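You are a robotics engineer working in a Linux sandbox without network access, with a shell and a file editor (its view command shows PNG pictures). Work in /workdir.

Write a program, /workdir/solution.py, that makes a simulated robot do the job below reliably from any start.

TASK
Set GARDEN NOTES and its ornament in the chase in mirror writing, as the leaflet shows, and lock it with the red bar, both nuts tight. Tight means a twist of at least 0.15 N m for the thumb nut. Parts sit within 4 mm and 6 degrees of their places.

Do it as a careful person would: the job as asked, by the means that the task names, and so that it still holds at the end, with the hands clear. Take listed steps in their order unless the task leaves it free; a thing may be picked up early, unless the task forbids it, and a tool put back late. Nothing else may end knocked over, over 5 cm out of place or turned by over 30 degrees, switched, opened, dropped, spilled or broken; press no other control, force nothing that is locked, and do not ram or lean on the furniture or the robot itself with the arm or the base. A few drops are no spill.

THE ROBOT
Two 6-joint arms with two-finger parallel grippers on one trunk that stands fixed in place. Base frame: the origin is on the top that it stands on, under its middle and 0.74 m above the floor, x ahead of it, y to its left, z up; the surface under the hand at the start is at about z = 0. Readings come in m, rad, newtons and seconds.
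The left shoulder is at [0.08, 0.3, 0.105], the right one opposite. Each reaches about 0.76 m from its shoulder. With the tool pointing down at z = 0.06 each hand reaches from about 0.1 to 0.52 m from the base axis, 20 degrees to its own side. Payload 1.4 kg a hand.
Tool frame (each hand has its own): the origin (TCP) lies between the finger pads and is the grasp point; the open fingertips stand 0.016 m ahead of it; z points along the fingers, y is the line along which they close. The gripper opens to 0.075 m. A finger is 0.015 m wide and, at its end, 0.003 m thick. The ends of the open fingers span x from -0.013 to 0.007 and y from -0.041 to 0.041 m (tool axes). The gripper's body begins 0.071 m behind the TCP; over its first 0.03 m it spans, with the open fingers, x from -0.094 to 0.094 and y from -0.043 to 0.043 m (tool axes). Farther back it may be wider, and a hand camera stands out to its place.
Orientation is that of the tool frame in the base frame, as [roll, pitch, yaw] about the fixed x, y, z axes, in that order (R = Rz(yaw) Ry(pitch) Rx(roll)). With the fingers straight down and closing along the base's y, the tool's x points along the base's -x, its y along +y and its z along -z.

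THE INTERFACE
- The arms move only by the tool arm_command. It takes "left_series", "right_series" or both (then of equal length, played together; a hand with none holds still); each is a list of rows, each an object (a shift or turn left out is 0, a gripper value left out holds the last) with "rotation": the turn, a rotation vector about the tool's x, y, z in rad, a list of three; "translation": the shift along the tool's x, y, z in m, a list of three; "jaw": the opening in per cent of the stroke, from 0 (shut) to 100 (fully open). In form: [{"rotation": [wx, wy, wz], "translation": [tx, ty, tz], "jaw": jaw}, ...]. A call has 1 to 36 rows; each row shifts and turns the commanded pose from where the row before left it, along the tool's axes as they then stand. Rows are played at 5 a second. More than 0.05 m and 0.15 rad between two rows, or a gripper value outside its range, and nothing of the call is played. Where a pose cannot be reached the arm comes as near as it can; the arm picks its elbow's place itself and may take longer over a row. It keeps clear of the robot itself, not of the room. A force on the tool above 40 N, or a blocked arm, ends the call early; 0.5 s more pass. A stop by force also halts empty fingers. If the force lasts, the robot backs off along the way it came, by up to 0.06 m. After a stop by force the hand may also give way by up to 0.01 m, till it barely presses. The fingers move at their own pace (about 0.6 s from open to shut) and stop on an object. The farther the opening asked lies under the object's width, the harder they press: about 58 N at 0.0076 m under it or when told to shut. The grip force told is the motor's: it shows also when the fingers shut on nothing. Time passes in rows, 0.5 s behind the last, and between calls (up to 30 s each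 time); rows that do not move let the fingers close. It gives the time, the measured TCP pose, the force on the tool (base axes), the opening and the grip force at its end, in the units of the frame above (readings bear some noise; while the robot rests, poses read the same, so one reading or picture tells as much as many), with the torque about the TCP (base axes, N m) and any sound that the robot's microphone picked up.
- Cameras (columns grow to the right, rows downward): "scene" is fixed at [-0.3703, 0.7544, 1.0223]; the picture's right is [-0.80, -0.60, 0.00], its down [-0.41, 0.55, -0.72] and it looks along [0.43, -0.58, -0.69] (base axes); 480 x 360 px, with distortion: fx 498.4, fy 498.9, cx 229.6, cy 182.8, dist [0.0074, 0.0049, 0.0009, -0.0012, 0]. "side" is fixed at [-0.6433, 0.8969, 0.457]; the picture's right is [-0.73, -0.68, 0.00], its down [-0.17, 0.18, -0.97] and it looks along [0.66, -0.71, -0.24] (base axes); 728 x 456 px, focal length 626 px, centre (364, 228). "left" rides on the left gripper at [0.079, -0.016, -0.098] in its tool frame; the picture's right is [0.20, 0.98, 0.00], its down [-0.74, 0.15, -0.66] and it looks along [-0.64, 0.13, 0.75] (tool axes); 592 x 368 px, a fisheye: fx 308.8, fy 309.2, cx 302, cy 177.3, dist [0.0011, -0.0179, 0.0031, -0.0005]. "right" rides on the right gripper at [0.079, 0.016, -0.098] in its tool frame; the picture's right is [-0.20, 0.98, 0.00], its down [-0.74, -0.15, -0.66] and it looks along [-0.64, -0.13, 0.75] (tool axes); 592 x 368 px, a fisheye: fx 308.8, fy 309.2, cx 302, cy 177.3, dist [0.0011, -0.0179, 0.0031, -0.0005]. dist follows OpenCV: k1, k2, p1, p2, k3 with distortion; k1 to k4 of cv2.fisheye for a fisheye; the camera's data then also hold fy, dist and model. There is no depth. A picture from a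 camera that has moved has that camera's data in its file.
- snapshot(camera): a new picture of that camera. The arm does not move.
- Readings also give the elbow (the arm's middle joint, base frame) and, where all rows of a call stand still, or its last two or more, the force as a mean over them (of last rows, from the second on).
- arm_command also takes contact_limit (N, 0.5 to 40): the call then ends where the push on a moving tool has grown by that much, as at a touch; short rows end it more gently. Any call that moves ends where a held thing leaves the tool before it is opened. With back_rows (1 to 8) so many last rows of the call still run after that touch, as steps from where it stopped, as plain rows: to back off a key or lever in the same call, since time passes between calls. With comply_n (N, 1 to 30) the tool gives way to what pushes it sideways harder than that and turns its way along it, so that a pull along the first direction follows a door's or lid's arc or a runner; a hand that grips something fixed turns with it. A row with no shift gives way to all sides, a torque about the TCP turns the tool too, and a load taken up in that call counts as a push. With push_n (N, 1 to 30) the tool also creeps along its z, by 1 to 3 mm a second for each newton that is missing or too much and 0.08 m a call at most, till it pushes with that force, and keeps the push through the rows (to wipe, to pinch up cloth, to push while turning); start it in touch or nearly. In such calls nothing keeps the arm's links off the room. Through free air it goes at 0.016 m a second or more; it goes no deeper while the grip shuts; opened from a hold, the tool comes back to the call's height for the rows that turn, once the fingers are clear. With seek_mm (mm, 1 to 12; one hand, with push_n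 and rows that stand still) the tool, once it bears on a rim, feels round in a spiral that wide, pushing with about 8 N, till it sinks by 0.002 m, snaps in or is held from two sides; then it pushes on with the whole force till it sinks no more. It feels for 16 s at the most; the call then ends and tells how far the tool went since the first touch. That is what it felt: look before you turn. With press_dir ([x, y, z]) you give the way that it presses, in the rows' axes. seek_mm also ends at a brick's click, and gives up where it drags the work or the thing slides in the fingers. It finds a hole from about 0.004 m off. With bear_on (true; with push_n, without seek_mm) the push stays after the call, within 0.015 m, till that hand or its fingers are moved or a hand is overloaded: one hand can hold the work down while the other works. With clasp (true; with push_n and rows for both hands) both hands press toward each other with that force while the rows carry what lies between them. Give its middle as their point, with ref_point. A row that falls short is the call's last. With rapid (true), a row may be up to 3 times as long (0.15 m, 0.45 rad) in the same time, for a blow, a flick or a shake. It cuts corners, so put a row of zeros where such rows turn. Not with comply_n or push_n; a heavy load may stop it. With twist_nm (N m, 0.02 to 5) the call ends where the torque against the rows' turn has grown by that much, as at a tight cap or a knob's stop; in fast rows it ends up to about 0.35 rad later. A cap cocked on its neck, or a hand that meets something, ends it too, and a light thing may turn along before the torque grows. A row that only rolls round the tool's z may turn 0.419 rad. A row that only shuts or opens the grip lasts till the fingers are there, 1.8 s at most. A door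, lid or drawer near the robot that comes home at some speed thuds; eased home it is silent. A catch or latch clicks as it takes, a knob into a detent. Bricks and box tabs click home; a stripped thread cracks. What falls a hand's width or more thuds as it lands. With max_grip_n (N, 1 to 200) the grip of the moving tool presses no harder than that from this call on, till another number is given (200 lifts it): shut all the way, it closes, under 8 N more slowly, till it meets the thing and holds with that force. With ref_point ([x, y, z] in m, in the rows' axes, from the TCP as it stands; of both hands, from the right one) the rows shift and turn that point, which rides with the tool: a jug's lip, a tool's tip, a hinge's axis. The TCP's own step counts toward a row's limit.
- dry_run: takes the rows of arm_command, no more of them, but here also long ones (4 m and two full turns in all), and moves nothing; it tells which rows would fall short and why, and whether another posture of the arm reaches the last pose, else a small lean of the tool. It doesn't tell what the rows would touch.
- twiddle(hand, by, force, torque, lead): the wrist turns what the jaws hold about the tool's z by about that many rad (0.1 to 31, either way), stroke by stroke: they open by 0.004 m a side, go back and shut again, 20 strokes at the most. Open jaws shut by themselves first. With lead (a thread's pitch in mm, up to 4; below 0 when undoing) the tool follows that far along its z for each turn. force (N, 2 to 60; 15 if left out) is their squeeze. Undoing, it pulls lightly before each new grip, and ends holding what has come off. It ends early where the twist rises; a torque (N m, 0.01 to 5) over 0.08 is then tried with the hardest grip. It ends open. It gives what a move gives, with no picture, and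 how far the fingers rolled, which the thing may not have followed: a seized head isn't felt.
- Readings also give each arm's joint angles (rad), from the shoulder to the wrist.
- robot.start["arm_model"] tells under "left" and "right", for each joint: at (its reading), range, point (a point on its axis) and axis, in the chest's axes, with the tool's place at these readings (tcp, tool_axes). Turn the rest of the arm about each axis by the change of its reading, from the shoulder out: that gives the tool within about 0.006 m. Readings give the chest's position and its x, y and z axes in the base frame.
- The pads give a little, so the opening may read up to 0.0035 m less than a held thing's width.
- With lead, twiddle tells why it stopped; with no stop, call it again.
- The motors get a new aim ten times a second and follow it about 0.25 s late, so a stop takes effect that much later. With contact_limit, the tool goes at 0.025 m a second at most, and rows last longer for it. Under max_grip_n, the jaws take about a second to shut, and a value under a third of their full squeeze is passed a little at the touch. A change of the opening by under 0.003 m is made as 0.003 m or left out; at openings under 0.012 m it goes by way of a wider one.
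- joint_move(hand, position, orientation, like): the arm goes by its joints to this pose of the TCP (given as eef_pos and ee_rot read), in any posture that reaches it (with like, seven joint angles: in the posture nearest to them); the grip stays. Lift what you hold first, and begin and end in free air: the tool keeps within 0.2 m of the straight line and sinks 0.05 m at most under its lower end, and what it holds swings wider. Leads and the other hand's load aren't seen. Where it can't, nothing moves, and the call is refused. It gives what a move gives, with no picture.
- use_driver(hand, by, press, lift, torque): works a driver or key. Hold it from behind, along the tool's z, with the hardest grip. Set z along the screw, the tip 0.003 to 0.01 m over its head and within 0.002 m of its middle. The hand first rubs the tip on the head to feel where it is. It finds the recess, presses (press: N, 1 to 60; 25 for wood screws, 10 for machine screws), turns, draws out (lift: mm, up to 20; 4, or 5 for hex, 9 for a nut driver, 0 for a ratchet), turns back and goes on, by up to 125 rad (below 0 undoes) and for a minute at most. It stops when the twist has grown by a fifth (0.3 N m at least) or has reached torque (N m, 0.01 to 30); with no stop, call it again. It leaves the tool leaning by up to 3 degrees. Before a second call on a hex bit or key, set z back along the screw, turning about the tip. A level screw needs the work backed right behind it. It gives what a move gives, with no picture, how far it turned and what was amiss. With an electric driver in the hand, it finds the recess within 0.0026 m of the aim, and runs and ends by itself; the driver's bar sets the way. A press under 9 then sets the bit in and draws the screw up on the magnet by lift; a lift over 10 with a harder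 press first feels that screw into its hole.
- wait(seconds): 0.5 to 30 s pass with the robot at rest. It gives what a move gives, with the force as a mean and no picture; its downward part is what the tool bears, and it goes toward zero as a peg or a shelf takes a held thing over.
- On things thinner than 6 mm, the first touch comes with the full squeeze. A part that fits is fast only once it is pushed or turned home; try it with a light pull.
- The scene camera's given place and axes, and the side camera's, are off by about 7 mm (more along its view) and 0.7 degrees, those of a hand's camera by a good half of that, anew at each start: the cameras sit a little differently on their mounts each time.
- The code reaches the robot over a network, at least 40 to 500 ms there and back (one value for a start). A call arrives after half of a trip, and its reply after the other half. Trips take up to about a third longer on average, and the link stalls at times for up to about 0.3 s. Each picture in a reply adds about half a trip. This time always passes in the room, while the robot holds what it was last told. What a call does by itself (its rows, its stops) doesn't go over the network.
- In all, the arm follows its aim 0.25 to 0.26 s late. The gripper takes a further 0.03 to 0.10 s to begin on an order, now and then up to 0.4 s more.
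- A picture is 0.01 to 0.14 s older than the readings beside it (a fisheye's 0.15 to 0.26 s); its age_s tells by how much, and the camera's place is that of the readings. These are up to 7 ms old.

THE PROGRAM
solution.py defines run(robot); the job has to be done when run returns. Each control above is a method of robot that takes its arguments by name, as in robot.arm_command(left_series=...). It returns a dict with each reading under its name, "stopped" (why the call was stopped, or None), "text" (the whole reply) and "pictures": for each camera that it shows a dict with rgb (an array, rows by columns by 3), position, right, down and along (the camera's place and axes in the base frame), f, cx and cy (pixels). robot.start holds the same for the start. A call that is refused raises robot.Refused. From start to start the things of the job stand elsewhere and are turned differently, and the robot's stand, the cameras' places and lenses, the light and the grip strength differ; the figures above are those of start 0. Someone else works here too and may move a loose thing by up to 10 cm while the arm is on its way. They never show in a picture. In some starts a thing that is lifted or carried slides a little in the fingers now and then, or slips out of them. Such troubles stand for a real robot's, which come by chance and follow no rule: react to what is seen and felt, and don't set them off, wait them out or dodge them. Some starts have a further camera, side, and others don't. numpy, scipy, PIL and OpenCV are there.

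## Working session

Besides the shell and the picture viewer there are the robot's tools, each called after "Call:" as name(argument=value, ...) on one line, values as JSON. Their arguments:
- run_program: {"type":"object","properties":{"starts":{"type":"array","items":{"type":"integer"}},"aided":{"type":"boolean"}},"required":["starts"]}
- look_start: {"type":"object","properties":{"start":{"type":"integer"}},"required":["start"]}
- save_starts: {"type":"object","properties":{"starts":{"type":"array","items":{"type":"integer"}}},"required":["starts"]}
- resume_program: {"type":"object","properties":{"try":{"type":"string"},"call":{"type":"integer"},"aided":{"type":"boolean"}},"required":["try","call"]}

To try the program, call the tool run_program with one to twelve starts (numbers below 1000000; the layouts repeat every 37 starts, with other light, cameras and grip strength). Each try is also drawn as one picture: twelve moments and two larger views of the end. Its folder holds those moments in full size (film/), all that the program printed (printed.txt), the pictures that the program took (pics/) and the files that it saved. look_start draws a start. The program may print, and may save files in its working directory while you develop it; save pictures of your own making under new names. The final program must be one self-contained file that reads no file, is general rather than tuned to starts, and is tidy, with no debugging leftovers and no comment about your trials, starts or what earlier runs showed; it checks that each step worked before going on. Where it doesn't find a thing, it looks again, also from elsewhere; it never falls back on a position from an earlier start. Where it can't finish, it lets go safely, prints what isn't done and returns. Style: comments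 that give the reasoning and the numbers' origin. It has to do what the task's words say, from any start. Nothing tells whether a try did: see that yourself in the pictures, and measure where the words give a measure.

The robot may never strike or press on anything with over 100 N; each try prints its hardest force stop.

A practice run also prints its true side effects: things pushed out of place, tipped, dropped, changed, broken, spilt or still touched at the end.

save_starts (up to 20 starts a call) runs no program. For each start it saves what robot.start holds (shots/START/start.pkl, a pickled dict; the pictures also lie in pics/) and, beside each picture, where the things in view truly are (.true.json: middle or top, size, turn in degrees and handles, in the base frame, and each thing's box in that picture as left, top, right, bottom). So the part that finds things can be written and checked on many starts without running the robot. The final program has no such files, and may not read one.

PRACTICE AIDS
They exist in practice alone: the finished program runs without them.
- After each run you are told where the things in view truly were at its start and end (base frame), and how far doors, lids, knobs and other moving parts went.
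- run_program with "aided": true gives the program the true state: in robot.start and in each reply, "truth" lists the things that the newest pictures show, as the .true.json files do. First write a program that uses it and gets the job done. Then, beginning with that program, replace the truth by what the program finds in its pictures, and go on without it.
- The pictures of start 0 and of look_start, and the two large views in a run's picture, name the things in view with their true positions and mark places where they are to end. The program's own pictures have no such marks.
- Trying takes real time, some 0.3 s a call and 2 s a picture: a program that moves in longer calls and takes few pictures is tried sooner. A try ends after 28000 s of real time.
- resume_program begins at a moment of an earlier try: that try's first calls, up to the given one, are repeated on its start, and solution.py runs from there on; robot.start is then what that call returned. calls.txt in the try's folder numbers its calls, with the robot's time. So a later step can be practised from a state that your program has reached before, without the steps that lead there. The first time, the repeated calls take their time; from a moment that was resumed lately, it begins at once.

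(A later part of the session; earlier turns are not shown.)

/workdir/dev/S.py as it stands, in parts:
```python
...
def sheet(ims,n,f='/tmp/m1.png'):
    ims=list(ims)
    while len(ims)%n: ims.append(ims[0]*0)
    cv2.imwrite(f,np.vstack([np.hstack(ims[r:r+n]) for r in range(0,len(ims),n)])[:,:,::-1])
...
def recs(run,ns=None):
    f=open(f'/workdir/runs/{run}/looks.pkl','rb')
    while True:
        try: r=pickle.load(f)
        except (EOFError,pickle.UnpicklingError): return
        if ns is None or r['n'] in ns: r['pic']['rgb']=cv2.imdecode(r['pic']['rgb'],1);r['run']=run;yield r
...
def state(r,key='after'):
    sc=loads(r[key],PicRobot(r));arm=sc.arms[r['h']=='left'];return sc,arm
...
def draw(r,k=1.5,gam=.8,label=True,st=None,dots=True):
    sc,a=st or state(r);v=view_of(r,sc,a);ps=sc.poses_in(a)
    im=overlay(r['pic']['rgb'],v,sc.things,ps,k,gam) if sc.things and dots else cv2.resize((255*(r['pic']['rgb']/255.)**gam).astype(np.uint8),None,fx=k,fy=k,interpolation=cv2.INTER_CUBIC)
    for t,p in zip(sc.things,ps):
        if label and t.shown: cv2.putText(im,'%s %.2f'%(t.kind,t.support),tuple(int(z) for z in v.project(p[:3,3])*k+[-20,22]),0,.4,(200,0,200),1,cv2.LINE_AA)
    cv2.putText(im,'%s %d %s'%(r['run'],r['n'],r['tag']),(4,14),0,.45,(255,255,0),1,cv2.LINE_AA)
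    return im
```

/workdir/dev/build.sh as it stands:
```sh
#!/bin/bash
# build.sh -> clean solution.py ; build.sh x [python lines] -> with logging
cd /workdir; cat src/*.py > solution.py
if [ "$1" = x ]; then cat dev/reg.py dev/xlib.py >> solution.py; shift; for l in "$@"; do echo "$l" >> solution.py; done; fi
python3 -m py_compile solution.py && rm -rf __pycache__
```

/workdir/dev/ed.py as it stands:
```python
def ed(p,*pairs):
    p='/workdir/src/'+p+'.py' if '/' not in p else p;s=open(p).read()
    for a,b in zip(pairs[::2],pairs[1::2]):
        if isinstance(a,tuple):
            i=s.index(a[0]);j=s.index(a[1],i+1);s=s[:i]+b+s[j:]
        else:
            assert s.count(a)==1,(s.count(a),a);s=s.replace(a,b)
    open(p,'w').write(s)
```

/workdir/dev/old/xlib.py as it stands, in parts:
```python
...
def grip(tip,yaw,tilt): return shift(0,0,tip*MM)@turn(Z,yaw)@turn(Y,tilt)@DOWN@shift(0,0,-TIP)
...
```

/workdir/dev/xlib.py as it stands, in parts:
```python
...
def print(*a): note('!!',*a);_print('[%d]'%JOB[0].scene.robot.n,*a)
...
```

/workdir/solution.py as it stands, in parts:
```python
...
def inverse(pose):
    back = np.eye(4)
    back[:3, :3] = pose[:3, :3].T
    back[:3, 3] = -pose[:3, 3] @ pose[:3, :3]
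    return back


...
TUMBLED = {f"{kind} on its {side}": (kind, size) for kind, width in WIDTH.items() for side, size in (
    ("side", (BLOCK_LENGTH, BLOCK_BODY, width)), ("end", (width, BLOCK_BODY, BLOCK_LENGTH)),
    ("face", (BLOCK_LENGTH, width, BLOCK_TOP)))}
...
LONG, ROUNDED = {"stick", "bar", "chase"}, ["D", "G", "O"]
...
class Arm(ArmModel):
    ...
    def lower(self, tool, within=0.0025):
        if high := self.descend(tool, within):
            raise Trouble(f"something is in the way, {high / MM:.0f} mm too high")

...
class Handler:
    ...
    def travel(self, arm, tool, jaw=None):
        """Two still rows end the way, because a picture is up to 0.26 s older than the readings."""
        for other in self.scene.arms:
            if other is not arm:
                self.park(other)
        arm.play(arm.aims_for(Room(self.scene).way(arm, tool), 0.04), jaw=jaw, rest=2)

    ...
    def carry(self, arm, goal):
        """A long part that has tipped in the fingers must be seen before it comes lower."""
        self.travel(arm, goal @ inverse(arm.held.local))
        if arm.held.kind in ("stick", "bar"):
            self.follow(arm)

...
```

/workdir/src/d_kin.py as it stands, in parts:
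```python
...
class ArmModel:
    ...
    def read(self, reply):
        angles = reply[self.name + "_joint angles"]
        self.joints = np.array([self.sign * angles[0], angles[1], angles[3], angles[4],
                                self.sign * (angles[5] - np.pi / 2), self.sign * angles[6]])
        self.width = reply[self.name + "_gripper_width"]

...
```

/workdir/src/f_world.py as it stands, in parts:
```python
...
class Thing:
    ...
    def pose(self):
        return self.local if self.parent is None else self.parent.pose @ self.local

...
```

View /tmp/m1.png

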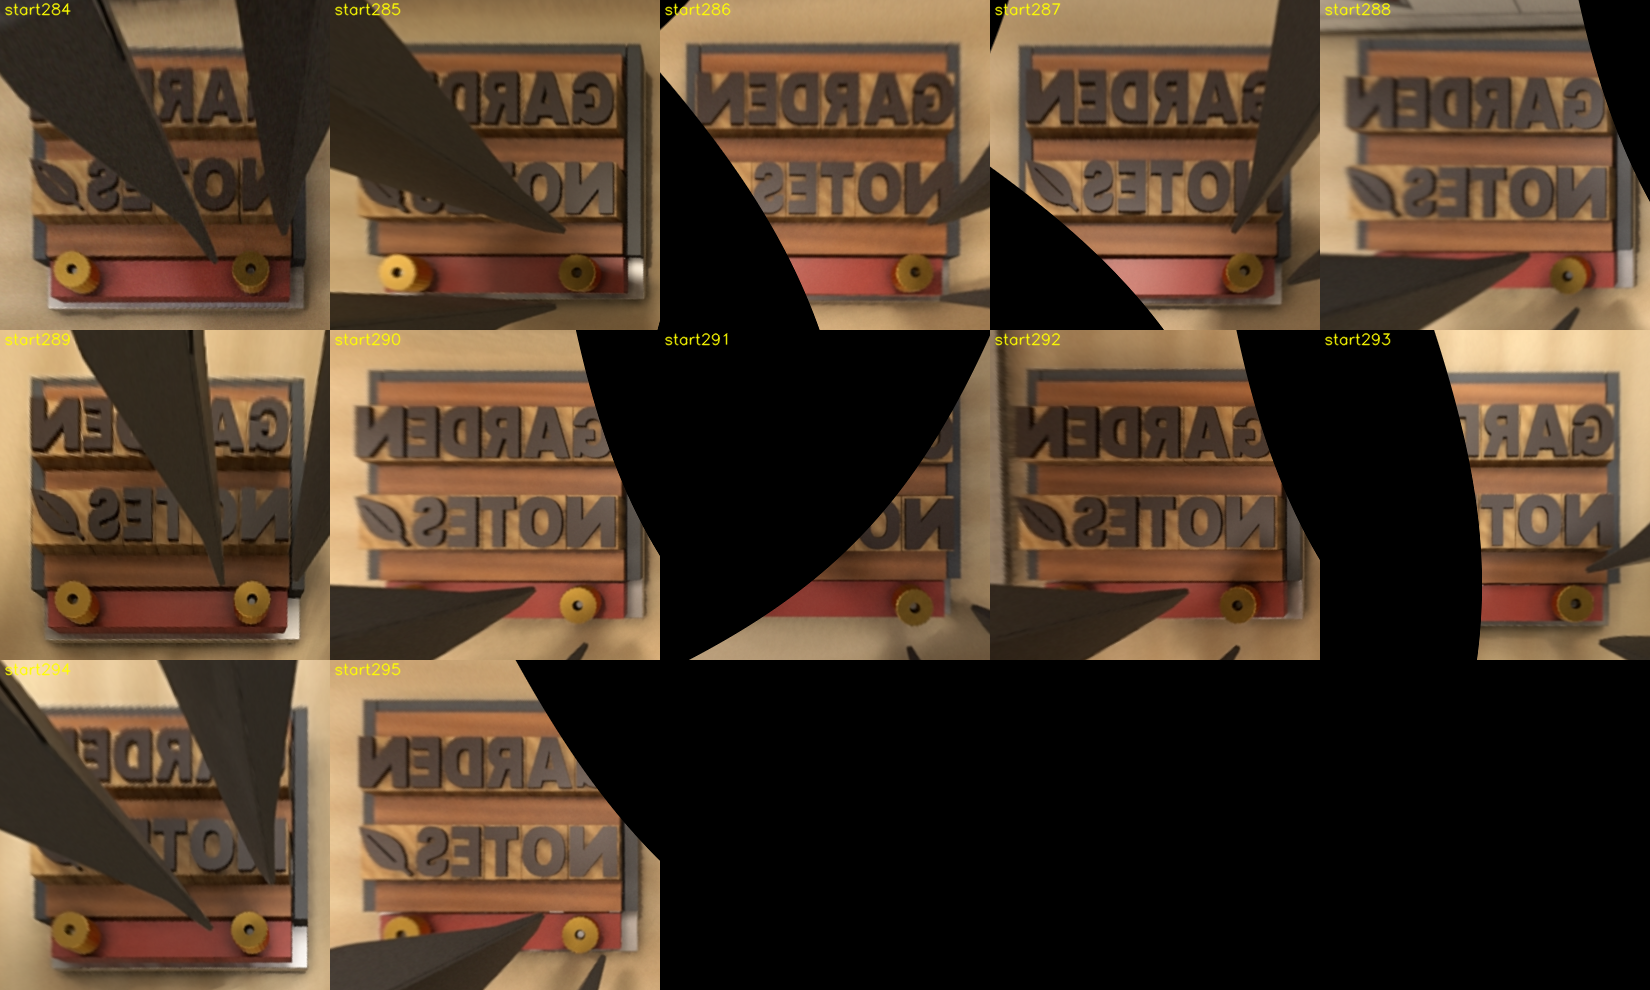

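```bash
cd /workdir && awk '$1==456{p=1} $1==478{p=0} p' runs/039_start291/log.txt | cut -c1-170; echo; grep -n "^\[\?405\b" -A3 runs/039_start291/texts.txt | cut -c1-600 | head -8; awk '$1==436{p=1} $1==463{p=0} p' runs/039_start288/log.txt | cut -c1-150; awk '$1==397{p=1} $1==430{p=0} p' runs/039_start294/log.txt | grep -v "REFUSED\|set anew" | cut -c1-150
```

```text
456 1048 r lower.descend.reset_aim joint_move  lag [-2  0  2 -1  0  0] F [0 1 3] M0.03 w33.5 
!! N: something is in the way, 8 mm too high
457 1050 r work.free_hand.rise   lag [ 2  2 -8 10 -1 -1] F [-1  1 -3] M-0.01 w33.5 
458 1052 r put_down.carry.travel   lag [ -3   0   5 -10   5   0] F [0 0 1] M-0.04 w33.5 
459 1055 r put_down.lower.descend   lag [  2  16  30 -60  13   4] F [-1  0  4] M-0.02 w33.5 STOP stopped in row 11 (right hand): the force on the tool changed by as much 
460 1056 r lower.descend.reset_aim joint_move  lag [ 0  0  0 -1  2  0] F [ 0 -1  1] M0.01 w33.5 
461 1058 r put_down.lower.descend   lag [  9  19  26 -58  20   5] F [2 1 5] M-0.02 w33.5 STOP stopped in row 3 (right hand): the force on the tool changed by as much as w
462 1059 r lower.descend.reset_aim joint_move  lag [0 0 0 0 0 0] F [0 0 3] M-0.01 w33.5 
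463 1060 r put_down.release.let_go   lag [0 2 0 0 0 0] F [0 1 0] M-0.03 w46.4 
464 1062 r release.let_go.rise   lag [-5 -3  0  6 -3 -3] F [ 1  0 -1] M0.01 w46.4 
465 LOOK r free_hand.put_down.release 19 chase:51/0.89   
===== 13 N call 465 t 1062 real 1129 moves 827 pics 101 n 73 cpu 95
TAKE N right 2 0  cost 2.6 [ 215.1 -199.4] 
466 1066 r take.take.travel   lag [-2 -1  4 -8  8  8] F [ 0 -1  1] M0.02 w46.4 
467 1069 r take.take.shake   lag [ 3  2 -1 -4  1  2] F [ 1 -1  0] M0.00 w46.4 
468 LOOK r take.take.confirm 19 chase:50/0.89   
469 1072 r take.settle.shake   lag [ 3  1  0 -2  3  2] F [ 0  0 -1] M0.00 w46.4 
470 1075 r take.settle.shake   lag [ 5  1  2 -2  3  1] F [0 0 1] M0.00 w46.4 
471 1077 r take.lower.descend   lag [  2   1   2 -12   6   1] F [ 0 -1  0] M-0.01 w46.4 
472 1079 r take.settle.shake   lag [ 1  5 -1  1  3  2] F [1 0 1] M0.02 w46.4 
473 1081 r fetch.take.take   lag [ 1  3 -1 -1  3  2] F [1 1 1] M0.02 w32.9 
474 1083 r take.take.rise   lag [ 4  2 -7 12  1  3] F [ 0  0 -1] M0.02 w32.9 
475 1089 r bring.carry.travel  H[ 6.4 -6.8 38.5 -0.1 -0.1 -0.5] lag [ 0  7 -4 -2  1 -8] F [0 0 1] M0.00 w32.9 
476 1091 r hover.settle.shake  H[ 4.5 -5.  28.6 -0.1 -0.  -0.1] lag [ 1 -1  6 -2  1 -2] F [-1 -2 -1] M0.01 w32.9 
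477 LOOK r set_block.hover.follow 19 chase:121/0.91 N*:71/0.76 held[ 0.1 -0.2  0.1 -0.2 -0.9  0.3]  

64:405 time: 966.9
65-left_eef_pos: [0.1696, 0.2991, 0.1664]
66-left_ee_rot: [-3.138, 0.197, 3.136]
67-left_contact_force: [-0.1, 0.0, 0.8]
436 1066 r take.take.shake   lag [  0 -15  96 -82   9  11] F [0 0 0] M0.01 w45.9 
437 1067 r take.shake.reset_aim joint_move  lag [ 0  0 -2  0  1  0] F [-1 -2  0] M0.02 w45.9 
438 LOOK r take.take.confirm 19 chase:41/0.92   
439 1069 r take.take.shake   lag [ -2 -18  95 -85   3  15] F [0 1 2] M-0.04 w45.9 
440 1070 r take.shake.reset_aim joint_move  lag [ 0  0 -3  0  0  0] F [ 0 -3 -1] M0.01 w45.9 
441 LOOK r take.take.confirm 19 chase:41/0.94   
442 1071 r take.take.shake   lag [ -3 -19  93 -84   4  15] F [ 0 -2 -1] M0.00 w45.9 
443 take.shake.reset_aim joint_move REFUSED it found no way there; nothing moved
!! The aim could not be set anew: it found no way there; nothing moved
444 LOOK r take.take.confirm 19 chase:41/0.93   
445 1073 r take.take.shake   lag [ -3 -19  95 -83   4  17] F [ 0 -1 -1] M-0.06 w45.9 
446 1074 r take.shake.reset_aim joint_move  lag [ 0  2 -4  0  0  0] F [0 3 2] M0.02 w45.9 
447 LOOK r take.take.confirm 19 chase:41/0.93   
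448 1076 r take.settle.shake   lag [ -3 -18  92 -84   5  17] F [0 2 1] M0.01 w45.9 
449 1076 r settle.shake.reset_aim joint_move  lag [0 0 0 0 0 0] F [0 1 0] M0.02 w45.9 
450 1077 r take.settle.reset_aim joint_move  lag [0 0 0 0 0 0] F [-1  1  1] M0.03 w45.9 
451 1078 r take.settle.shake   lag [ -3 -16  88 -84   5  16] F [0 0 0] M0.02 w45.9 
452 1079 r settle.shake.reset_aim joint_move  lag [0 0 0 0 0 0] F [0 0 0] M0.04 w45.9 
453 1080 r take.settle.reset_aim joint_move  lag [0 0 0 0 0 0] F [0 0 0] M-0.02 w45.9 
454 1081 r take.settle.shake   lag [ -3 -16  88 -84   5  16] F [0 0 0] M0.00 w45.9 
455 1082 r settle.shake.reset_aim joint_move  lag [0 0 0 0 0 0] F [-1  0  0] M0.01 w45.9 
456 1083 r take.settle.reset_aim joint_move  lag [0 0 0 0 0 0] F [1 0 0] M0.00 w45.9 
457 1084 r take.settle.shake   lag [ -3 -16  88 -84   5  16] F [0 0 0] M-0.01 w45.9 
458 1085 r settle.shake.reset_aim joint_move  lag [0 0 0 0 0 0] F [-1  1  0] M0.00 w45.9 
459 1086 r take.settle.reset_aim joint_move  lag [0 0 0 0 0 0] F [ 0 -1  0] M-0.02 w45.9 
!! N: the right hand stays 11 mm short
460 1087 r work.free_hand.rise   lag [ 1  5 -3  7  0  0] F [-1 -5 -2] M0.01 w45.9 
===== 13 N call 460 t 1087 real 1283 moves 934 pics 106 n 77 cpu 130
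TAKE N left 3 16  cost 4.8 [101.8 170.2] spot[160. 120.]
461 1096 r take.travel.park   lag [ -7   0   6   6  -9 -19] F [1 0 1] M0.01 w45.9 
462 1096 l travel.aims_for.reset_aim joint_move  lag [0 0 0 0 2 0] F [0 0 0] M0.02 w45.8 
397 896 r take.settle.reset_aim joint_move  lag [0 0 0 0 0 0] F [-1  0  0] M0.01 w45.7 
398 897 r take.settle.shake   lag [   3   58   90 -147   10    6] F [1 0 0] M0.02 w45.7 
399 898 r settle.shake.reset_aim joint_move  lag [ 0  0 -2  0  0  0] F [0 0 0] M0.01 w45.7 
401 899 r take.settle.shake   lag [   3   58   88 -147   10    6] F [0 0 0] M0.01 w45.7 
404 901 r take.settle.shake   lag [   3   58   88 -147   10    6] F [0 0 0] M0.00 w45.7 
!! O: the right hand stays 22 mm short
407 902 r work.free_hand.rise   lag [ 2 -6  0 11  0  1] F [ 1  1 -1] M-0.04 w45.7 
===== 12 O call 407 t 902 real 1082 moves 783 pics 95 n 69 cpu 93
TAKE O right 2 24  cost 12.5 [ 118.3 -387.7] spot[ 180. -300.]
408 908 r take.take.travel   lag [ -5  -2   3 -10  -6   1] F [2 0 0] M0.01 w45.7 
409 911 r take.take.shake   lag [ 3  5  1 -8 -5  1] F [2 0 0] M0.03 w45.7 
410 LOOK r take.take.confirm 19    
411 913 r take.lower.descend   lag [   2   43   50 -103   -6   -5] F [0 1 1] M-0.01 w45.7 
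412 914 r lower.descend.reset_aim joint_move  lag [0 0 0 0 0 0] F [ 0 -1  0] M-0.02 w45.7 
413 915 r take.settle.shake   lag [  0  37  45 -93  -4  -3] F [-1  1  0] M0.01 w45.7 
414 916 r settle.shake.reset_aim joint_move  lag [0 0 0 0 0 0] F [ 0 -1  0] M-0.01 w45.7 
415 916 r take.settle.reset_aim joint_move  lag [0 0 0 0 0 0] F [0 0 0] M0.02 w45.7 
416 917 r take.settle.shake   lag [  0  37  43 -93  -4  -3] F [0 1 1] M0.02 w45.7 
417 918 r settle.shake.reset_aim joint_move  lag [0 0 0 0 0 0] F [ 1 -1  0] M0.00 w45.7 
418 919 r take.settle.reset_aim joint_move  lag [0 0 0 0 0 0] F [2 0 0] M0.00 w45.7 
419 920 r take.settle.shake   lag [  0  37  43 -93  -4  -3] F [ 1 -1  0] M-0.01 w45.7 
420 921 r settle.shake.reset_aim joint_move  lag [0 0 0 0 0 0] F [ 1 -1  0] M-0.01 w45.7 
421 922 r take.settle.reset_aim joint_move  lag [0 0 0 0 0 0] F [ 1 -1  0] M-0.01 w45.7 
422 923 r take.settle.shake   lag [  0  37  43 -93  -4  -3] F [ 1 -1  0] M0.00 w45.7 
423 924 r settle.shake.reset_aim joint_move  lag [0 0 0 0 0 0] F [ 1 -1  0] M0.01 w45.7 
424 924 r take.settle.reset_aim joint_move  lag [0 0 0 0 0 0] F [0 0 0] M-0.02 w45.7 
!! O: the right hand stays 14 mm short
425 926 r work.free_hand.rise   lag [ 1  1 -4 13  0  1] F [ 1  0 -1] M-0.02 w45.7 
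===== 12 O call 425 t 926 real 1101 moves 798 pics 96 n 70 cpu 96
TAKE O right 2 36  cost 15.4 [ 118.3 -387.7] spot[ 220. -240.]
426 932 r take.take.travel   lag [  1  -6   1  -9 -10  11] F [2 0 0] M0.06 w45.7 
427 935 r take.take.shake   lag [ 2  2 -3 -2 -7  4] F [1 1 0] M0.04 w45.7 
428 LOOK r take.take.confirm 19    
429 938 r take.settle.shake   lag [ 2  5 -4 -2 -5  0] F [ 1  0 -1] M0.01 w45.7 
```

```bash
cd /workdir && cat src/j_plan.py | cut -c1-140
```

```text
# ---------------------------------------------------------------- planning

# Parts are carried with their feet this high, which clears the type in the chase (31 mm).
CARRY = 0.045
# The jaws open by this much more than a part's width.
OPENING = 0.012
# In the points that risks are counted in below: what setting a part down and taking it anew costs, and what is too much.
REGRASP = 3
TOO_RISKY = 35
# How high the fingertips stay over a part's foot (mm): over the sticks for a block, on the knurled head for a nut.
TIP_HEIGHT = dict.fromkeys(WIDTH, 14) | dict.fromkeys(TUMBLED, 9) | dict(stick=5, bar=3, nut=6)
# Rolled by this much, a tumbled block falls over by itself, and the hand's body still clears the table by 17 mm.
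ROLL = 72 * DEG
# The ways to try round an arm's foot, each with its points: drawn in or out, bowed off the wall, turning early or late.
WAYS = sorted((6 * abs(dip) + 6 * bow + 1 - end + begin, dip, bow, begin, end) for dip in (0, 0.05, 0.1, 0.16, -0.06)
              for bow in (0, 0.07) for begin, end in ((0, 1), (0, 0.65), (0.35, 1), (0.25, 0.75)))
# The camera post at the base's origin, as balls.
POST = np.array([(0, 0, z, 0.05 if z < 0.1 else 0.03) for z in np.arange(0, 0.5, 0.03)])

Grip = namedtuple("Grip", "pose span quarter tilt slide lean")
Move = namedtuple("Move", "cost arm thing symmetry grip spot")


def grip_on(kind, quarter, tilt, slide, lean):
    """The tool's pose on a part: turned by so many quarters, tilted about the closing line, slid off the middle.

    With a lean to the side, the jaws rock the part up on an edge. The upper finger must still meet it, so they go lower."""
    # Tilted, a corner of the fingertip (7 mm from its middle) comes lowest.
    height = (TIP_HEIGHT[kind] * (0.6 if lean else 1) + 7 * abs(np.sin(tilt))) * MM
    pose = turn(Z, quarter * np.pi / 2) @ shift(slide, 0, height) @ turn(Y, tilt) @ DOWN @ shift(z=-TIP)
    return Grip(pose, 2 * SHAPES[kind][0].high[X if quarter % 2 else Y], quarter, tilt, slide, lean)


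@functools.cache
def grips_on(kind, leans=(0,)):
    quarters = [0, 2] if kind in LONG else [0] if kind == "nut" else range(4)
    return [grip_on(kind, quarter, tilt * DEG, slide, lean * DEG) for quarter in quarters for lean in leans
            for tilt in (*range(-32, 33, 8), 36, 40) for slide in ((0, -0.05, 0.05) if kind in LONG else [0])]


def awkwardness(grip):
    return (grip.tilt / (20 * DEG)) ** 2 + 0.5 * (grip.quarter % 2) + 2 * bool(grip.slide) + 4 * bool(grip.lean)


def symmetries(kind):
    return [turn(Z, angle) for angle in np.arange(0, 6.2, max(PERIOD[kind], 30 * DEG))]


@functools.cache
def finger_points(opening):
    """Points on the outer faces of the fingers' lower 38 mm."""
    sections = finger_corners(opening)[:, 1:5, 2:]
    edges = np.concatenate([np.linspace(sections[:, i], sections[:, i + 1], 4)[:-1] for i in range(3)])
    return np.linspace(edges[:, :, 0], edges[:, :, 1], 6).reshape(-1, 3)


@functools.cache
def body_points(opening, sign):
    """Points on the rest of the hand (mm), as the side camera shows it: the fingers' roots, the rail and the camera."""
    half = opening / MM / 2
    slabs = [((-58, 7), 0, half + 21, [-44]), ((-88, -40, 7), 0, half + 26, [-62]),
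             ((-94, -59, -24, 12), 0, 43, [-71, -101]), ((68, 105), 16 * sign, 14, [-92, -124])]
    return np.array([(x, middle + y, z) for xs, middle, wide, zs in slabs
                     for x in xs for y in np.linspace(-wide, wide, 5) for z in zs]) * MM


def outline_points(kind):
    corners = footprint(kind)
    return np.linspace(corners, np.roll(corners, 1, 0), 4 if length(corners[0]) < 0.04 else 12).reshape(-1, 3)


def gap(balls, others):
    return (length(balls[:, None, :3] - others[:, :3]) - balls[:, None, 3] - others[:, 3]).min()


def posture(heading, shoulder, side, lean):
    """The hand high over the table, turned to a side (1, -1 or 0). Its camera looks outward, or with a lean down."""
    return np.array([heading, shoulder, 1.63 - shoulder, 1.5, -side * lean, side * 90 * DEG])


PARKED = np.array([0, -0.6, 2.05, 1.5, 0, 0])


class Room:
    """What a hand has to keep clear of, as the scene now stands, and the ways to move a part through it."""

    def __init__(self, scene, moving=None):
        self.scene, self.wall = scene, scene.wall()
        boxes = [(thing.pose, prism.low, prism.high) for thing in scene.things for prism in SHAPES[thing.kind]
                 if thing is not moving and thing.parent not in scene.arms and prism.material != HOLE]
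        boxes += [(raised(arm.foot, -0.105), [-0.04, -0.1, 0], [0.04, 0.1, 0.008]) for arm in scene.arms]
        self.backs = np.array([inverse(pose) for pose, _, _ in boxes])
        self.low, self.high = (np.array([box[i] for box in boxes])[:, None] for i in (1, 2))
        # The leaflet and other things stand round the parts. No picture tells how tall they are, so the
        # hand keeps over the area that the parts were spread on, or near the robot, as far as it can.
        self.area = cv2.morphologyEx(np.pad(scene.used, 30), cv2.MORPH_CLOSE, disc(0.14))[30:-30, 30:-30]
        home = (GRID[..., X] < 0.2) & (np.abs(GRID[..., Y]) < 0.4)
        self.outside = cv2.distanceTransform(np.uint8((self.area == 0) & ~home), cv2.DIST_L2, 5) * CELL
        self.parked = {arm: np.vstack([POST] + [a.balls(PARKED) for a in scene.arms if a is not arm]) for arm in scene.arms}

    def clearance(self, points):
        local = points @ self.backs[:, :3, :3].transpose(0, 2, 1) + self.backs[:, None, :3, 3]
        return np.maximum(self.low - local, local - self.high).max(2).min()

    def straying(self, points):
        """How far points go beyond the parts' area. The higher they are, the farther they may, as the leaflet leans
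        back; high up, the room over the arms' start is free as well."""
        aloft = (points[:, Z] > 0.15) & (points[:, X] < 0.45) & (np.abs(points[:, Y]) < 0.42)
        beyond = on_map(self.outside, points, 1).ravel() - 0.3 * np.clip(points[:, Z] - 0.04, 0, 0.12)
        return (beyond * ~aloft).max()

    def risk(self, arm, joints, opening, points, margin=0.014):
        """Points for a posture: for the hand's body or the given points nearing parts or straying, for anything
        coming within margin of the wall, and for nearing the robot."""
        tool, balls = arm.tool_at(joints), arm.balls(joints)
        body = body_points(round(opening, 3), arm.sign)
        to_self = arm.own_gap(joints, np.vstack([body, points]))
        body, points = apply(tool, body), apply(tool, points)
        # The body is 0.13 m from the fingertips, where 3 degrees make 7 mm.
        to_parts = min(self.clearance(body) - 0.007, self.clearance(points))
        points = np.vstack([body, points])
        to_wall = min(points[:, Y].min(), (balls[6:20, Y] - balls[6:20, 3]).min()) - self.wall
        lacks = np.array([(0.005 - to_parts) / 0.002, (self.straying(points) - 0.02) / 0.025, 3.5 * (1 - to_wall / margin),
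                          (0.014 - to_self) / 0.004, (0.02 - gap(balls[6:], self.parked[arm])) / 0.015])
        return np.sum(np.maximum(0, lacks) ** 2)

    def cost(self, arm, tool, opening, fingers=True, rise=CARRY):
        """Points for working at a pose and rising from it."""
        joints = arm.joints_for(tool)
        if leeway(joints).min() < 0.04:
            return np.inf
        # Up there the pose need not be exact.
        spare = np.minimum(leeway(joints), leeway(arm.joints_for(raised(tool, rise))) + 0.05)
        if spare.min() < 0.04:
            return np.inf
        strain = (max(0, 0.2 - spare.min()) / 0.12) ** 2 + (max(0, 0.6 - spare[2]) / 0.25) ** 2
        strain += 8 * sum(np.abs(tool - barred).max() < 0.05 for barred in arm.barred)
        return strain + self.risk(arm, joints, opening, finger_points(round(opening, 3)) if fingers else [(0, 0, -0.07)])

    def way(self, arm, tool):
        """The postures of the safest arc to a pose. On the move the hand strays from its way, so it keeps a wider margin."""
        points = finger_points(round(arm.width, 3))[:24]
        if arm.held:
            points = np.vstack([points, apply(arm.held.local, outline_points(arm.held.kind))])
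        floor = min(apply(pose, points)[:, Z].min() for pose in (arm.pose, tool))
        least, best = np.inf, None
        for cost, *shape in WAYS:
            if cost < least:
                postures = arm.arc(tool, points, *shape)
                for joints in postures[:-1]:
                    if cost < least:
                        sag = max(0, floor - apply(arm.tool_at(joints), points)[:, Z].min())
                        cost += 0.3 * self.risk(arm, joints, arm.width, points, 0.03) + (sag / 0.01) ** 2
                if cost < least:
                    least, best = cost, postures
        return best

    def taking(self, arm, kind, pose, grip):
        """The least cost of this grip on a part, and the part's turn that goes with it: a symmetry and the lean."""
        edge = turn(Z, grip.quarter * np.pi / 2) @ shift(y=-np.sign(grip.lean) * grip.span / 2)
        turns = [same @ edge @ turn(X, grip.lean) @ inverse(edge) for same in symmetries(kind)]
        costs = [self.cost(arm, pose @ turned @ grip.pose, grip.span + OPENING) for turned in turns]
        return min(costs) + awkwardness(grip), turns[np.argmin(costs)]

    def spots(self, kind, start, end):
        """Free places on the table for a part, each with the detour by it, the shortest first."""
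        free = (self.area > 0) & (cv2.erode(self.scene.bare, disc(0.02)) >= 0) & (length(GRID[..., :2]) > 0.11)
        places = GRID[::2, ::2][free[::2, ::2]]
        detours = length(places - start[:3, 3]) + length(places - end[:3, 3])
        outline, free = outline_points(kind), np.float32(free)
        for index in np.argsort(detours):
            for angle in np.arange(0, 6.2 if kind != "nut" else 0.1, 30 * DEG):
                spot = shift(*places[index]) @ turn(Z, angle)
                points = apply(spot, outline) + [0, 0, 0.004]
                if self.clearance(points) > 0.018 and on_map(free, points).min() > 0.5 and np.abs(spot - start).max() > 0.02:
                    yield spot, 3 * detours[index]

    def setting_down(self, arm, spot, grip):
        return self.cost(arm, spot @ grip.pose, grip.span + OPENING)

    def best_spot(self, arm, thing, grip, turned=np.eye(4)):
        """The cost and the pose of setting a part down nearby, turned so on its spot."""
        spots = itertools.islice(self.spots(thing.kind, thing.pose, thing.pose), 300)
        return min(((self.setting_down(arm, spot @ turned, grip) + detour, spot @ turned) for spot, detour in spots),
                   key=lambda entry: entry[0], default=(np.inf, None))

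    def takes(self, thing, banned):
        """Every way of taking a part. Leaning to the side is for where no upright way is good."""
        takes = {}
        for leans in (0,), (-13, 13):
            if all(move.cost > 4 for move in takes.values()):
                for arm, grip in itertools.product(self.scene.arms, grips_on(thing.kind, leans)):
                    cost, turned = self.taking(arm, thing.kind, thing.pose, grip)
                    key = arm, *grip[2:]
                    takes[key] = Move(cost + sum(dread(key, failed) for failed in banned), arm, thing, turned, grip, None)
        return takes

    def next_move(self, thing, finals, goal, banned):
        """The best move of a part: to its goal, or first to a spot where it lies better or the other hand gets it.

        finals: (cost, arm, grip) for each way of setting it in at the goal."""
        takes = self.takes(thing, banned)
        moves = [move._replace(cost=move.cost + cost) for cost, arm, grip in finals for move in [takes[arm, *grip[2:]]]]
        best = min(moves, key=lambda move: move.cost, default=Move(np.inf, *[None] * 5))
        firsts = few_best(takes.values(), lambda move: (move.cost, move.arm, move.grip))
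        lasts = few_best(finals, lambda final: (final[0] + awkwardness(final[2]), *final[1:]))
        if not firsts or not lasts:
            return best
        least = REGRASP + firsts[0].cost + min(cost for cost, _, _ in lasts) - 3 * length((thing.pose - goal)[:3, 3])
        for spot, detour in self.spots(thing.kind, thing.pose, goal):
            if least + detour + 0.5 > best.cost:
                break
            first = min((move._replace(cost=move.cost + self.setting_down(move.arm, spot, move.grip), spot=spot)
                         for move in firsts), key=lambda move: move.cost)
            total = first.cost + REGRASP + detour - 3 * length((thing.pose - goal)[:3, 3])
            if total < best.cost:
                total += min(cost + self.taking(arm, thing.kind, spot, grip)[0] for cost, arm, grip in lasts)
            if total < best.cost:
                best = first._replace(cost=total)
        return best

    def next_roll(self, thing, banned):
        """The best move of a tumbled block. It is taken with the hand tilted over its face, and set on the edge
        opposite with the hand tilted back."""
        _, deep, high = SHAPES[thing.kind][0].high
        rolled = shift(y=-high / 2) @ turn(X, -ROLL) @ shift(y=-deep)
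        ends = {(arm, grip.quarter, grip.tilt): (*self.best_spot(arm, thing, grip, rolled), arm, grip)
                for arm in self.scene.arms for grip in grips_on(thing.kind) if grip.pose[Y, Z] > 0.5}
        finals = [(cost, arm, grip) for cost, _, arm, grip in ends.values() if cost < np.inf]
        move = self.next_move(thing, finals, thing.pose, banned)
        if move.spot is None and move.cost < np.inf:
            return move._replace(spot=ends[move.arm, move.grip.quarter, move.grip.tilt][1])
        return move


def dread(way, failed):
    """Points for a way of taking (arm, quarter, tilt, slide, lean) that is like one which has failed."""
    return 0.7 * (way[0] is failed[0]) + 1.2 * (way[:2] == failed[:2]) + 1.5 * (way == failed)


def few_best(entries, describe):
    """The cheapest entry for each arm and way round, upright or tilted, if it is within 3 points of the best."""
    chosen, entries = {}, sorted(entries, key=lambda entry: describe(entry)[0])
    for entry in entries:
        cost, arm, grip = describe(entry)
        if cost < describe(entries[0])[0] + 3:
            chosen.setdefault((arm, grip.quarter, np.sign(grip.tilt)), entry)
    return list(chosen.values())[:6]
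```

```bash
cd /workdir && cat > /tmp/t.py <<'EOF'
exec(open('/workdir/dev/S.py').read())
ims=[]
for r in recs('039_start291',[434,465,468]):
    sb,ab=state(r,'before');sa,aa=state(r)
    print(r['n'],'tool before',ab.pose[:3,3]*1e3,'after',aa.pose[:3,3]*1e3)
    ims.append(draw(r,k=1.0))
sheet(ims,3)
EOF
python /tmp/t.py; echo; for f in runs/03[3-9]*/log.txt; do awk -v f=$f '/^TAKE/{t=$0} /put_down.lower.descend/{n++} /^!!.*in the way/{print f, t, $0}' $f; done | cut -c6-150; grep -h "^TAKE" runs/03[3-9]*/log.txt | grep -c " L "
```

```text
434 tool before [ 162.8 -253.3   47.5] after [ 163.7 -253.4   47.9]
465 tool before [ 212.5 -200.3   66.5] after [ 211.5 -200.5   66.2]
468 tool before [ 211.6 -200.7   50.5] after [ 211.7 -200.1   50.9]

033_start236/log.txt TAKE O right 3 -16 L cost 9.9 [ 529.5 -382.6] spot[ 420. -120.] !! O: something is in the way, 4 mm too high
035_start255/log.txt TAKE R right 2 -8  cost 6.6 [ 383.2 -102.3]  !! R: something is in the way, 4 mm too high
035_start255/log.txt TAKE A right 2 8  cost 5.2 [ 356.5 -100.6]  !! A: something is in the way, 5 mm too high
035_start255/log.txt TAKE A right 2 -8  cost 7.6 [ 356.2 -100.5]  !! A: something is in the way, 6 mm too high
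035_start255/log.txt TAKE A right 2 8  cost 4.5 [348.1 -98.8]  !! A: something is in the way, 4 mm too high
035_start255/log.txt TAKE A right 3 0  cost 1.2 [347.2 -99.5]  !! D: something is in the way, 23 mm too high
035_start255/log.txt TAKE A left 1 -24  cost 2.0 [347.1 -99.7]  !! D: something is in the way, 14 mm too high
035_start255/log.txt TAKE A right 3 -8  cost 3.3 [347.2 -99.2]  !! D: something is in the way, 23 mm too high
035_start255/log.txt TAKE A left 1 -32  cost 5.0 [347.3 -99.4]  !! D: something is in the way, 13 mm too high
035_start255/log.txt TAKE A right 3 8  cost 5.2 [347.1 -99.2]  !! D: something is in the way, 21 mm too high
035_start255/log.txt TAKE D right 2 0  cost 5.1 [ 404.4 -106.8]  !! D: something is in the way, 15 mm too high
035_start255/log.txt TAKE D right 2 -16  cost 9.8 [ 408.1 -104.8]  !! D: something is in the way, 17 mm too high
035_start255/log.txt TAKE E right 2 -8  cost 6.2 [ 431.9 -103.7]  !! E: something is in the way, 21 mm too high
037_start268/log.txt TAKE stick left 0 -32  cost 5.4 [366.9 258.8]  !! stick: something is in the way, 15 mm too high
037_start268/log.txt TAKE stick left 0 -24  cost 3.5 [359.1 261.2]  !! stick: something is in the way, 16 mm too high
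037_start268/log.txt TAKE stick left 0 -32  cost 5.4 [361.  260.8]  !! stick: something is in the way, 15 mm too high
037_start268/log.txt TAKE stick left 0 -24  cost 3.3 [358.6 261.3]  !! stick: something is in the way, 17 mm too high
037_start268/log.txt TAKE stick left 0 -32  cost 5.4 [359.2 259.8]  !! stick: something is in the way, 8 mm too high
037_start268/log.txt TAKE stick left 0 -24  cost 3.3 [358.  261.5]  !! stick: something is in the way, 8 mm too high
037_start268/log.txt TAKE stick left 0 -32  cost 5.4 [364.7 259. ]  !! stick: something is in the way, 7 mm too high
037_start269/log.txt TAKE N left 2 16 L cost 9.2 [573.3 250.1] spot[460. 160.] !! N: something is in the way, 13 mm too high
039_start291/log.txt TAKE N right 2 0 L cost 8.0 [ 156.9 -257.5] spot[ 220. -200.] !! N: something is in the way, 8 mm too high
039_start291/log.txt TAKE N right 2 0 L cost 8.0 [ 156.9 -257.5] spot[ 220. -200.] !! N: something is in the way, 8 mm too high
20
```

View /tmp/m1.png

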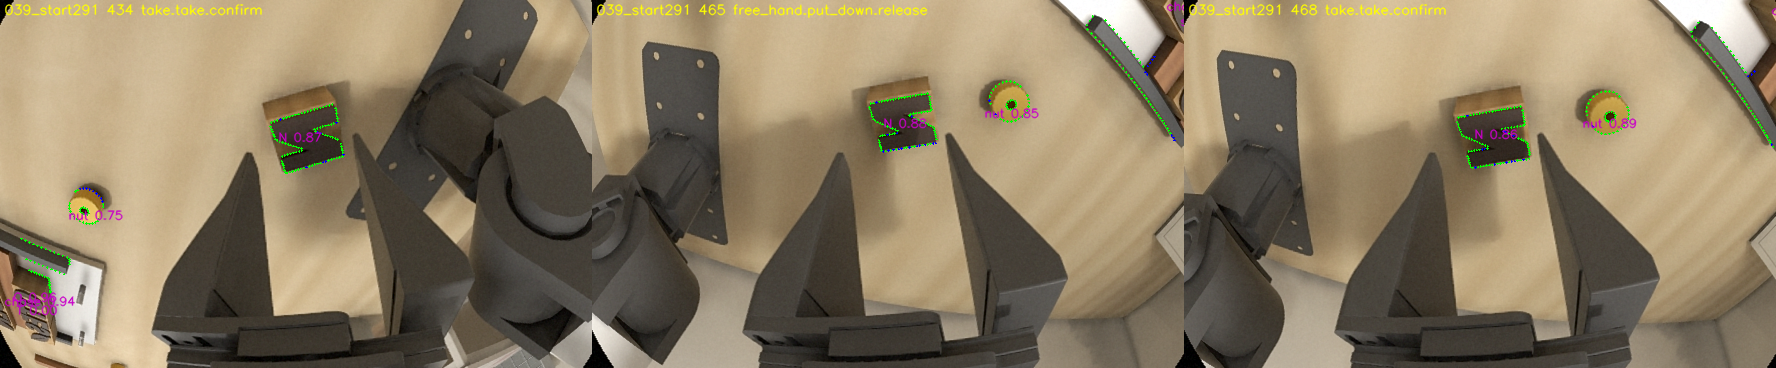

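```bash
cd /workdir && grep -A32 "TAKE N left 2 16 L" runs/037_start269/log.txt | cut -c1-150; grep -h -A22 "^TAKE.* L " runs/03[3-9]*/log.txt | grep "put_down.lower.descend\|^TAKE.* L " | cut -c1-110 | awk '/^TAKE/{printf "\n%s %s %s %s:",$2,$3,$4,$5; next} {printf " %s", (/STOP/?"stop":"free")}'
```

```text
TAKE N left 2 16 L cost 9.2 [573.3 250.1] spot[460. 160.]
453 1121 r take.travel.park   lag [ -7 -10  16   0   8  11] F [1 1 1] M0.02 w45.9 
454 1123 l travel.aims_for.reset_aim joint_move  lag [0 0 0 0 0 0] F [-1  0  0] M-0.03 w45.9 
455 1130 l take.take.travel   lag [  0   6  -3 -10 -10   8] F [-3  0  0] M0.03 w45.9 
456 1133 l take.take.shake   lag [ 0  0  2  0 -6  1] F [-2  1 -1] M0.00 w45.9 
457 LOOK l take.take.confirm 19    
458 1135 l take.lower.descend   lag [  0  19  54 -66 -11 -13] F [-3  2 -1] M-0.03 w45.9 STOP stopped in row 4 (left hand): the force on the tool chang
459 1136 l lower.descend.reset_aim joint_move  lag [0 2 0 1 0 0] F [1 0 0] M-0.04 w45.9 
460 1138 l take.lower.descend   lag [ -1  16  43 -49  -6  -8] F [-4  0  0] M-0.04 w45.9 STOP stopped in row 5 (left hand): the force on the tool chang
461 1139 l lower.descend.reset_aim joint_move  lag [ 0  0  0 -2  0  0] F [0 0 0] M0.00 w45.9 
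!! N: something is in the way, 13 mm too high
462 1141 l work.free_hand.rise   lag [-1 -3 -6  9 -2  0] F [-1  0 -1] M-0.02 w45.9 
===== 13 N call 462 t 1141 real 1291 moves 903 pics 133 n 93 cpu 141
TAKE N left 0 16 L cost 9.9 [573.2 250.2] spot[460. 160.]
463 1147 l take.take.travel   lag [-2  2 -1 -9 -4 -3] F [ 0  1 -1] M-0.04 w45.9 
464 1150 l take.take.shake   lag [ 0  0 -4  0 -4 -1] F [-2  0 -1] M-0.03 w45.9 
465 LOOK l take.take.confirm 19    
466 1153 l take.lower.descend   lag [ -1   9  24 -26   0  -1] F [-4  1  0] M0.03 w45.9 STOP stopped in row 5 (left hand): the force on the tool change
467 1154 l lower.descend.reset_aim joint_move  lag [ 0 -1  3 -4  0  0] F [-2  1  0] M-0.01 w45.9 
468 1155 l take.lower.descend   lag [0 6 4 4 8 0] F [0 0 8] M-0.22 w45.9 
469 1158 l take.settle.shake   lag [ 0  2 -8  7  4 -2] F [ 4 -1  0] M-0.03 w45.9 
470 1161 l take.settle.shake   lag [-1  0 -1  0  4  2] F [1 0 0] M-0.01 w45.9 
471 1162 l fetch.take.take   lag [-1  0  4 -2  3  2] F [-1  1  0] M-0.01 w34.0 
472 1164 l take.take.rise   lag [ 1 -6 -5  8  1 -1] F [3 1 0] M0.01 w34.0 
473 1167 l put_down.carry.travel   lag [  1 -11  12  -2  -4  -8] F [ 3 -2  0] M-0.04 w34.0 
474 1170 l put_down.lower.descend   lag [  3  10  21 -34   9  -2] F [-3  2  0] M0.00 w34.0 STOP stopped in row 11 (left hand): the force on the tool c
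475 1172 l lower.descend.reset_aim joint_move  lag [ 0  0  0  2  0 -2] F [-1  1 -1] M0.04 w34.0 
476 1173 l put_down.release.let_go   lag [ 0  2 -1  2  0 -2] F [1 0 0] M0.03 w45.9 
477 1175 l release.let_go.rise   lag [-1 -6 -3  7  1  1] F [-1  0 -1] M0.02 w45.9 
478 LOOK l fetch.put_down.release 19 chase:46/0.78   
TAKE N left 0 -16  cost 0.7 [459.  161.6] 
479 1182 l take.take.travel   lag [ 1  8 -5  7 -8 -9] F [-4  2  0] M-0.04 w45.9 
480 1185 l take.take.shake   lag [-2  2 -3 -1 -5 -2] F [ 3 -1  0] M-0.02 w45.9 

N left 2 16: stop
O right 3 -16:
stick right 2 8: free
bar right 0 8: stop
N right 0 0: stop
stick right 0 0: stop
A left 2 -8: stop
R right 3 -8: stop
R right 2 -8: stop
D right 2 -8:
T right 0 -32: stop
N left 2 16:
N left 0 16: stop
O right 3 -24: stop
stick right 2 8: free
stick right 2 8: free
stick right 0 24: free
bar right 0 8: stop
N right 2 0: stop stop
stick right 0 8: free
```

```bash
cd /workdir && cat > /tmp/e.py <<'EOF'
exec(open('/workdir/dev/ed.py').read())
ed('k_hand', '''        """A long part that has tipped in the fingers must be seen before it comes lower."""
        self.travel(arm, goal @ inverse(arm.held.local))
        if arm.held.kind in ("stick", "bar"):
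''', '''        """A long part may tip in the fingers, and leaning jaws may take a part too high, so these are seen before they
        come lower."""
        self.travel(arm, goal @ inverse(arm.held.local))
        if arm.held.kind in LONG or arm.grip.lean and arm.held.kind not in TUMBLED:
''')
EOF
python /tmp/e.py; timeout 200 python dev/fake.py 3 | tail -2; dev/build.sh; python dev/unused.py; wc -l solution.py; grep -n -i "\bstart\b\|starts\|trial\|\brun\b\|runs\b\|earlier\|debug\|TODO\|open(\|pickle\|truth" solution.py | cut -c1-170; grep -n "print(" solution.py | cut -c1-150
```

```text
The forme is set and locked.
3 t1231 looks86 cpu21 lim-0.00 wall4 low43@stick:l0/0=2 | survey10 (230) (230) regrasps 4
arg woodiness g
arg redness b
arg hollowness r
arg hollowness b
longest 125 0 lines 2266
['"""How far each ray runs till it meets the prism."""', '# ---------------------------------------------------------------- the arms (from robot.st', '"""Poses from start to end in steps of at most pace, and of 3.5 rad for each metre of it; ', '"""The least y of the parts, and of the room that the right arm has at its start."""', "# The ways to try round an arm's foot, each with its points: drawn in or out, bowed off th", '# The fingers may start just over something, or on either side of it.', '"""The longest run of turns round a stud at which the hand is at ease, clockwise."""', '# Fast strokes stop up to 0.35 rad (0.16 N m) late; the slow try after it proves the twist', '"""Take the steps in their order, and try again after a trouble, up to ten times for each ']
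2266 solution.py
161:        starts = np.vstack(loops)
162:        sides = np.vstack([np.roll(loop, -1, 0) for loop in loops]) - starts
163:        self.low, self.high = np.r_[starts.min(0), foot] * MM, np.r_[starts.max(0), top] * MM
165:        if len(starts) > 4:
166:            self.plan = np.zeros(np.ceil(np.ptp(starts, axis=0) * 5)[::-1].astype(int) + 2, np.uint8)
167:            cv2.fillPoly(self.plan, [np.int32((loop - starts.min(0)) * 80) for loop in loops], 1, shift=4)
169:        self.side = np.repeat(np.arange(len(starts)), counts)
171:        self.outline = (starts[self.side] + sides[self.side] * self.share[:, None]) * MM
185:        """How far each ray runs till it meets the prism."""
239:# ---------------------------------------------------------------- the arms (from robot.start["arm_model"])
506:    starts = np.vstack([corners[:, :-1].reshape(-1, 3), corners[:, 0].reshape(-1, 3)])
508:    counts = np.ceil(length(ends - starts) / 0.0015).astype(int)
509:    points = np.vstack([a + np.outer(np.arange(n) + 0.5, b - a) / n for a, b, n in zip(starts, ends, counts) if n])
510:    tangents = np.repeat(ends - starts, counts, 0)
951:def line(start, end, pace, least):
952:    """Poses from start to end in steps of at most pace, and of 3.5 rad for each metre of it; more than least of them."""
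953:    step = step_of(inverse(start) @ end)
955:    return [start @ pose_of(step * (i + 1) / count) for i in range(count)]
967:        self.robot, self.reply, self.held, self.grip = robot, robot.start, None, None
968:        self.read(robot.start)
1102:        The way runs 10 mm higher than its ends, drawn in by dip and bowed to the left by bow. The hand turns
1257:        """The least y of the parts, and of the room that the right arm has at its start."""
1470:        back; high up, the room over the arms' start is free as well."""
1528:    def spots(self, kind, start, end):
1532:        detours = length(places - start[:3, 3]) + length(places - end[:3, 3])
1538:                if self.clearance(points) > 0.018 and on_map(free, points).min() > 0.5 and np.abs(spot - start).max() > 0.02:
1647:            # The fingers may start just over something, or on either side of it.
1652:            fit_mount(arm, [View(self.scene.robot.start["pictures"][arm.name]), lens])
2106:        """The longest run of turns round a stud at which the hand is at ease, clockwise."""
2110:        runs = [list(run) for easy, run in itertools.groupby(range(72), lambda i: costs[i] < costs.min() + 2) if easy]
2111:        return turns[max(runs, key=len)[:36]] if runs else []
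2147:        """Run the nut down stroke by stroke, till the twist rises with the nut on the bar."""
2154:        def twist(start, pace, torque):
2156:            angles = np.append(np.arange(start, turns[-1], -pace)[1:], turns[-1])
2157:            tools = [tool(angle, 0.0007 + PITCH * (start - angle) / (2 * np.pi)) for angle in angles]
2255:def run(robot):
230:def footprint(kind):
914:                corners = (apply(thing.pose, footprint(thing.kind)) - origin)[:, :2] / (cell * MM)
989:            print("The aim could not be set anew:", refusal)
1258:        return min([apply(thing.pose, footprint(thing.kind))[:, Y].min() for thing in self.things if thing.sure] + [-0.41])
1285:                corners = (apply(thing.pose, footprint(thing.kind))[:, :2] - CORNER) / CELL
1431:    corners = footprint(kind)
1682:            return print("On the way to a look:", trouble)
1888:        corners = footprint(thing.kind) * (thing.kind != "nut")
2239:                print(f"{self.undone()[0].kind}: {trouble}")
2252:                    print(f"Withdrawing the {arm.name} hand: {trouble}")
2263:        print(f"Stopped: {trouble}.")
2266:    print(f"Not done: {undone}." if undone else "The forme is set and locked.")
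```

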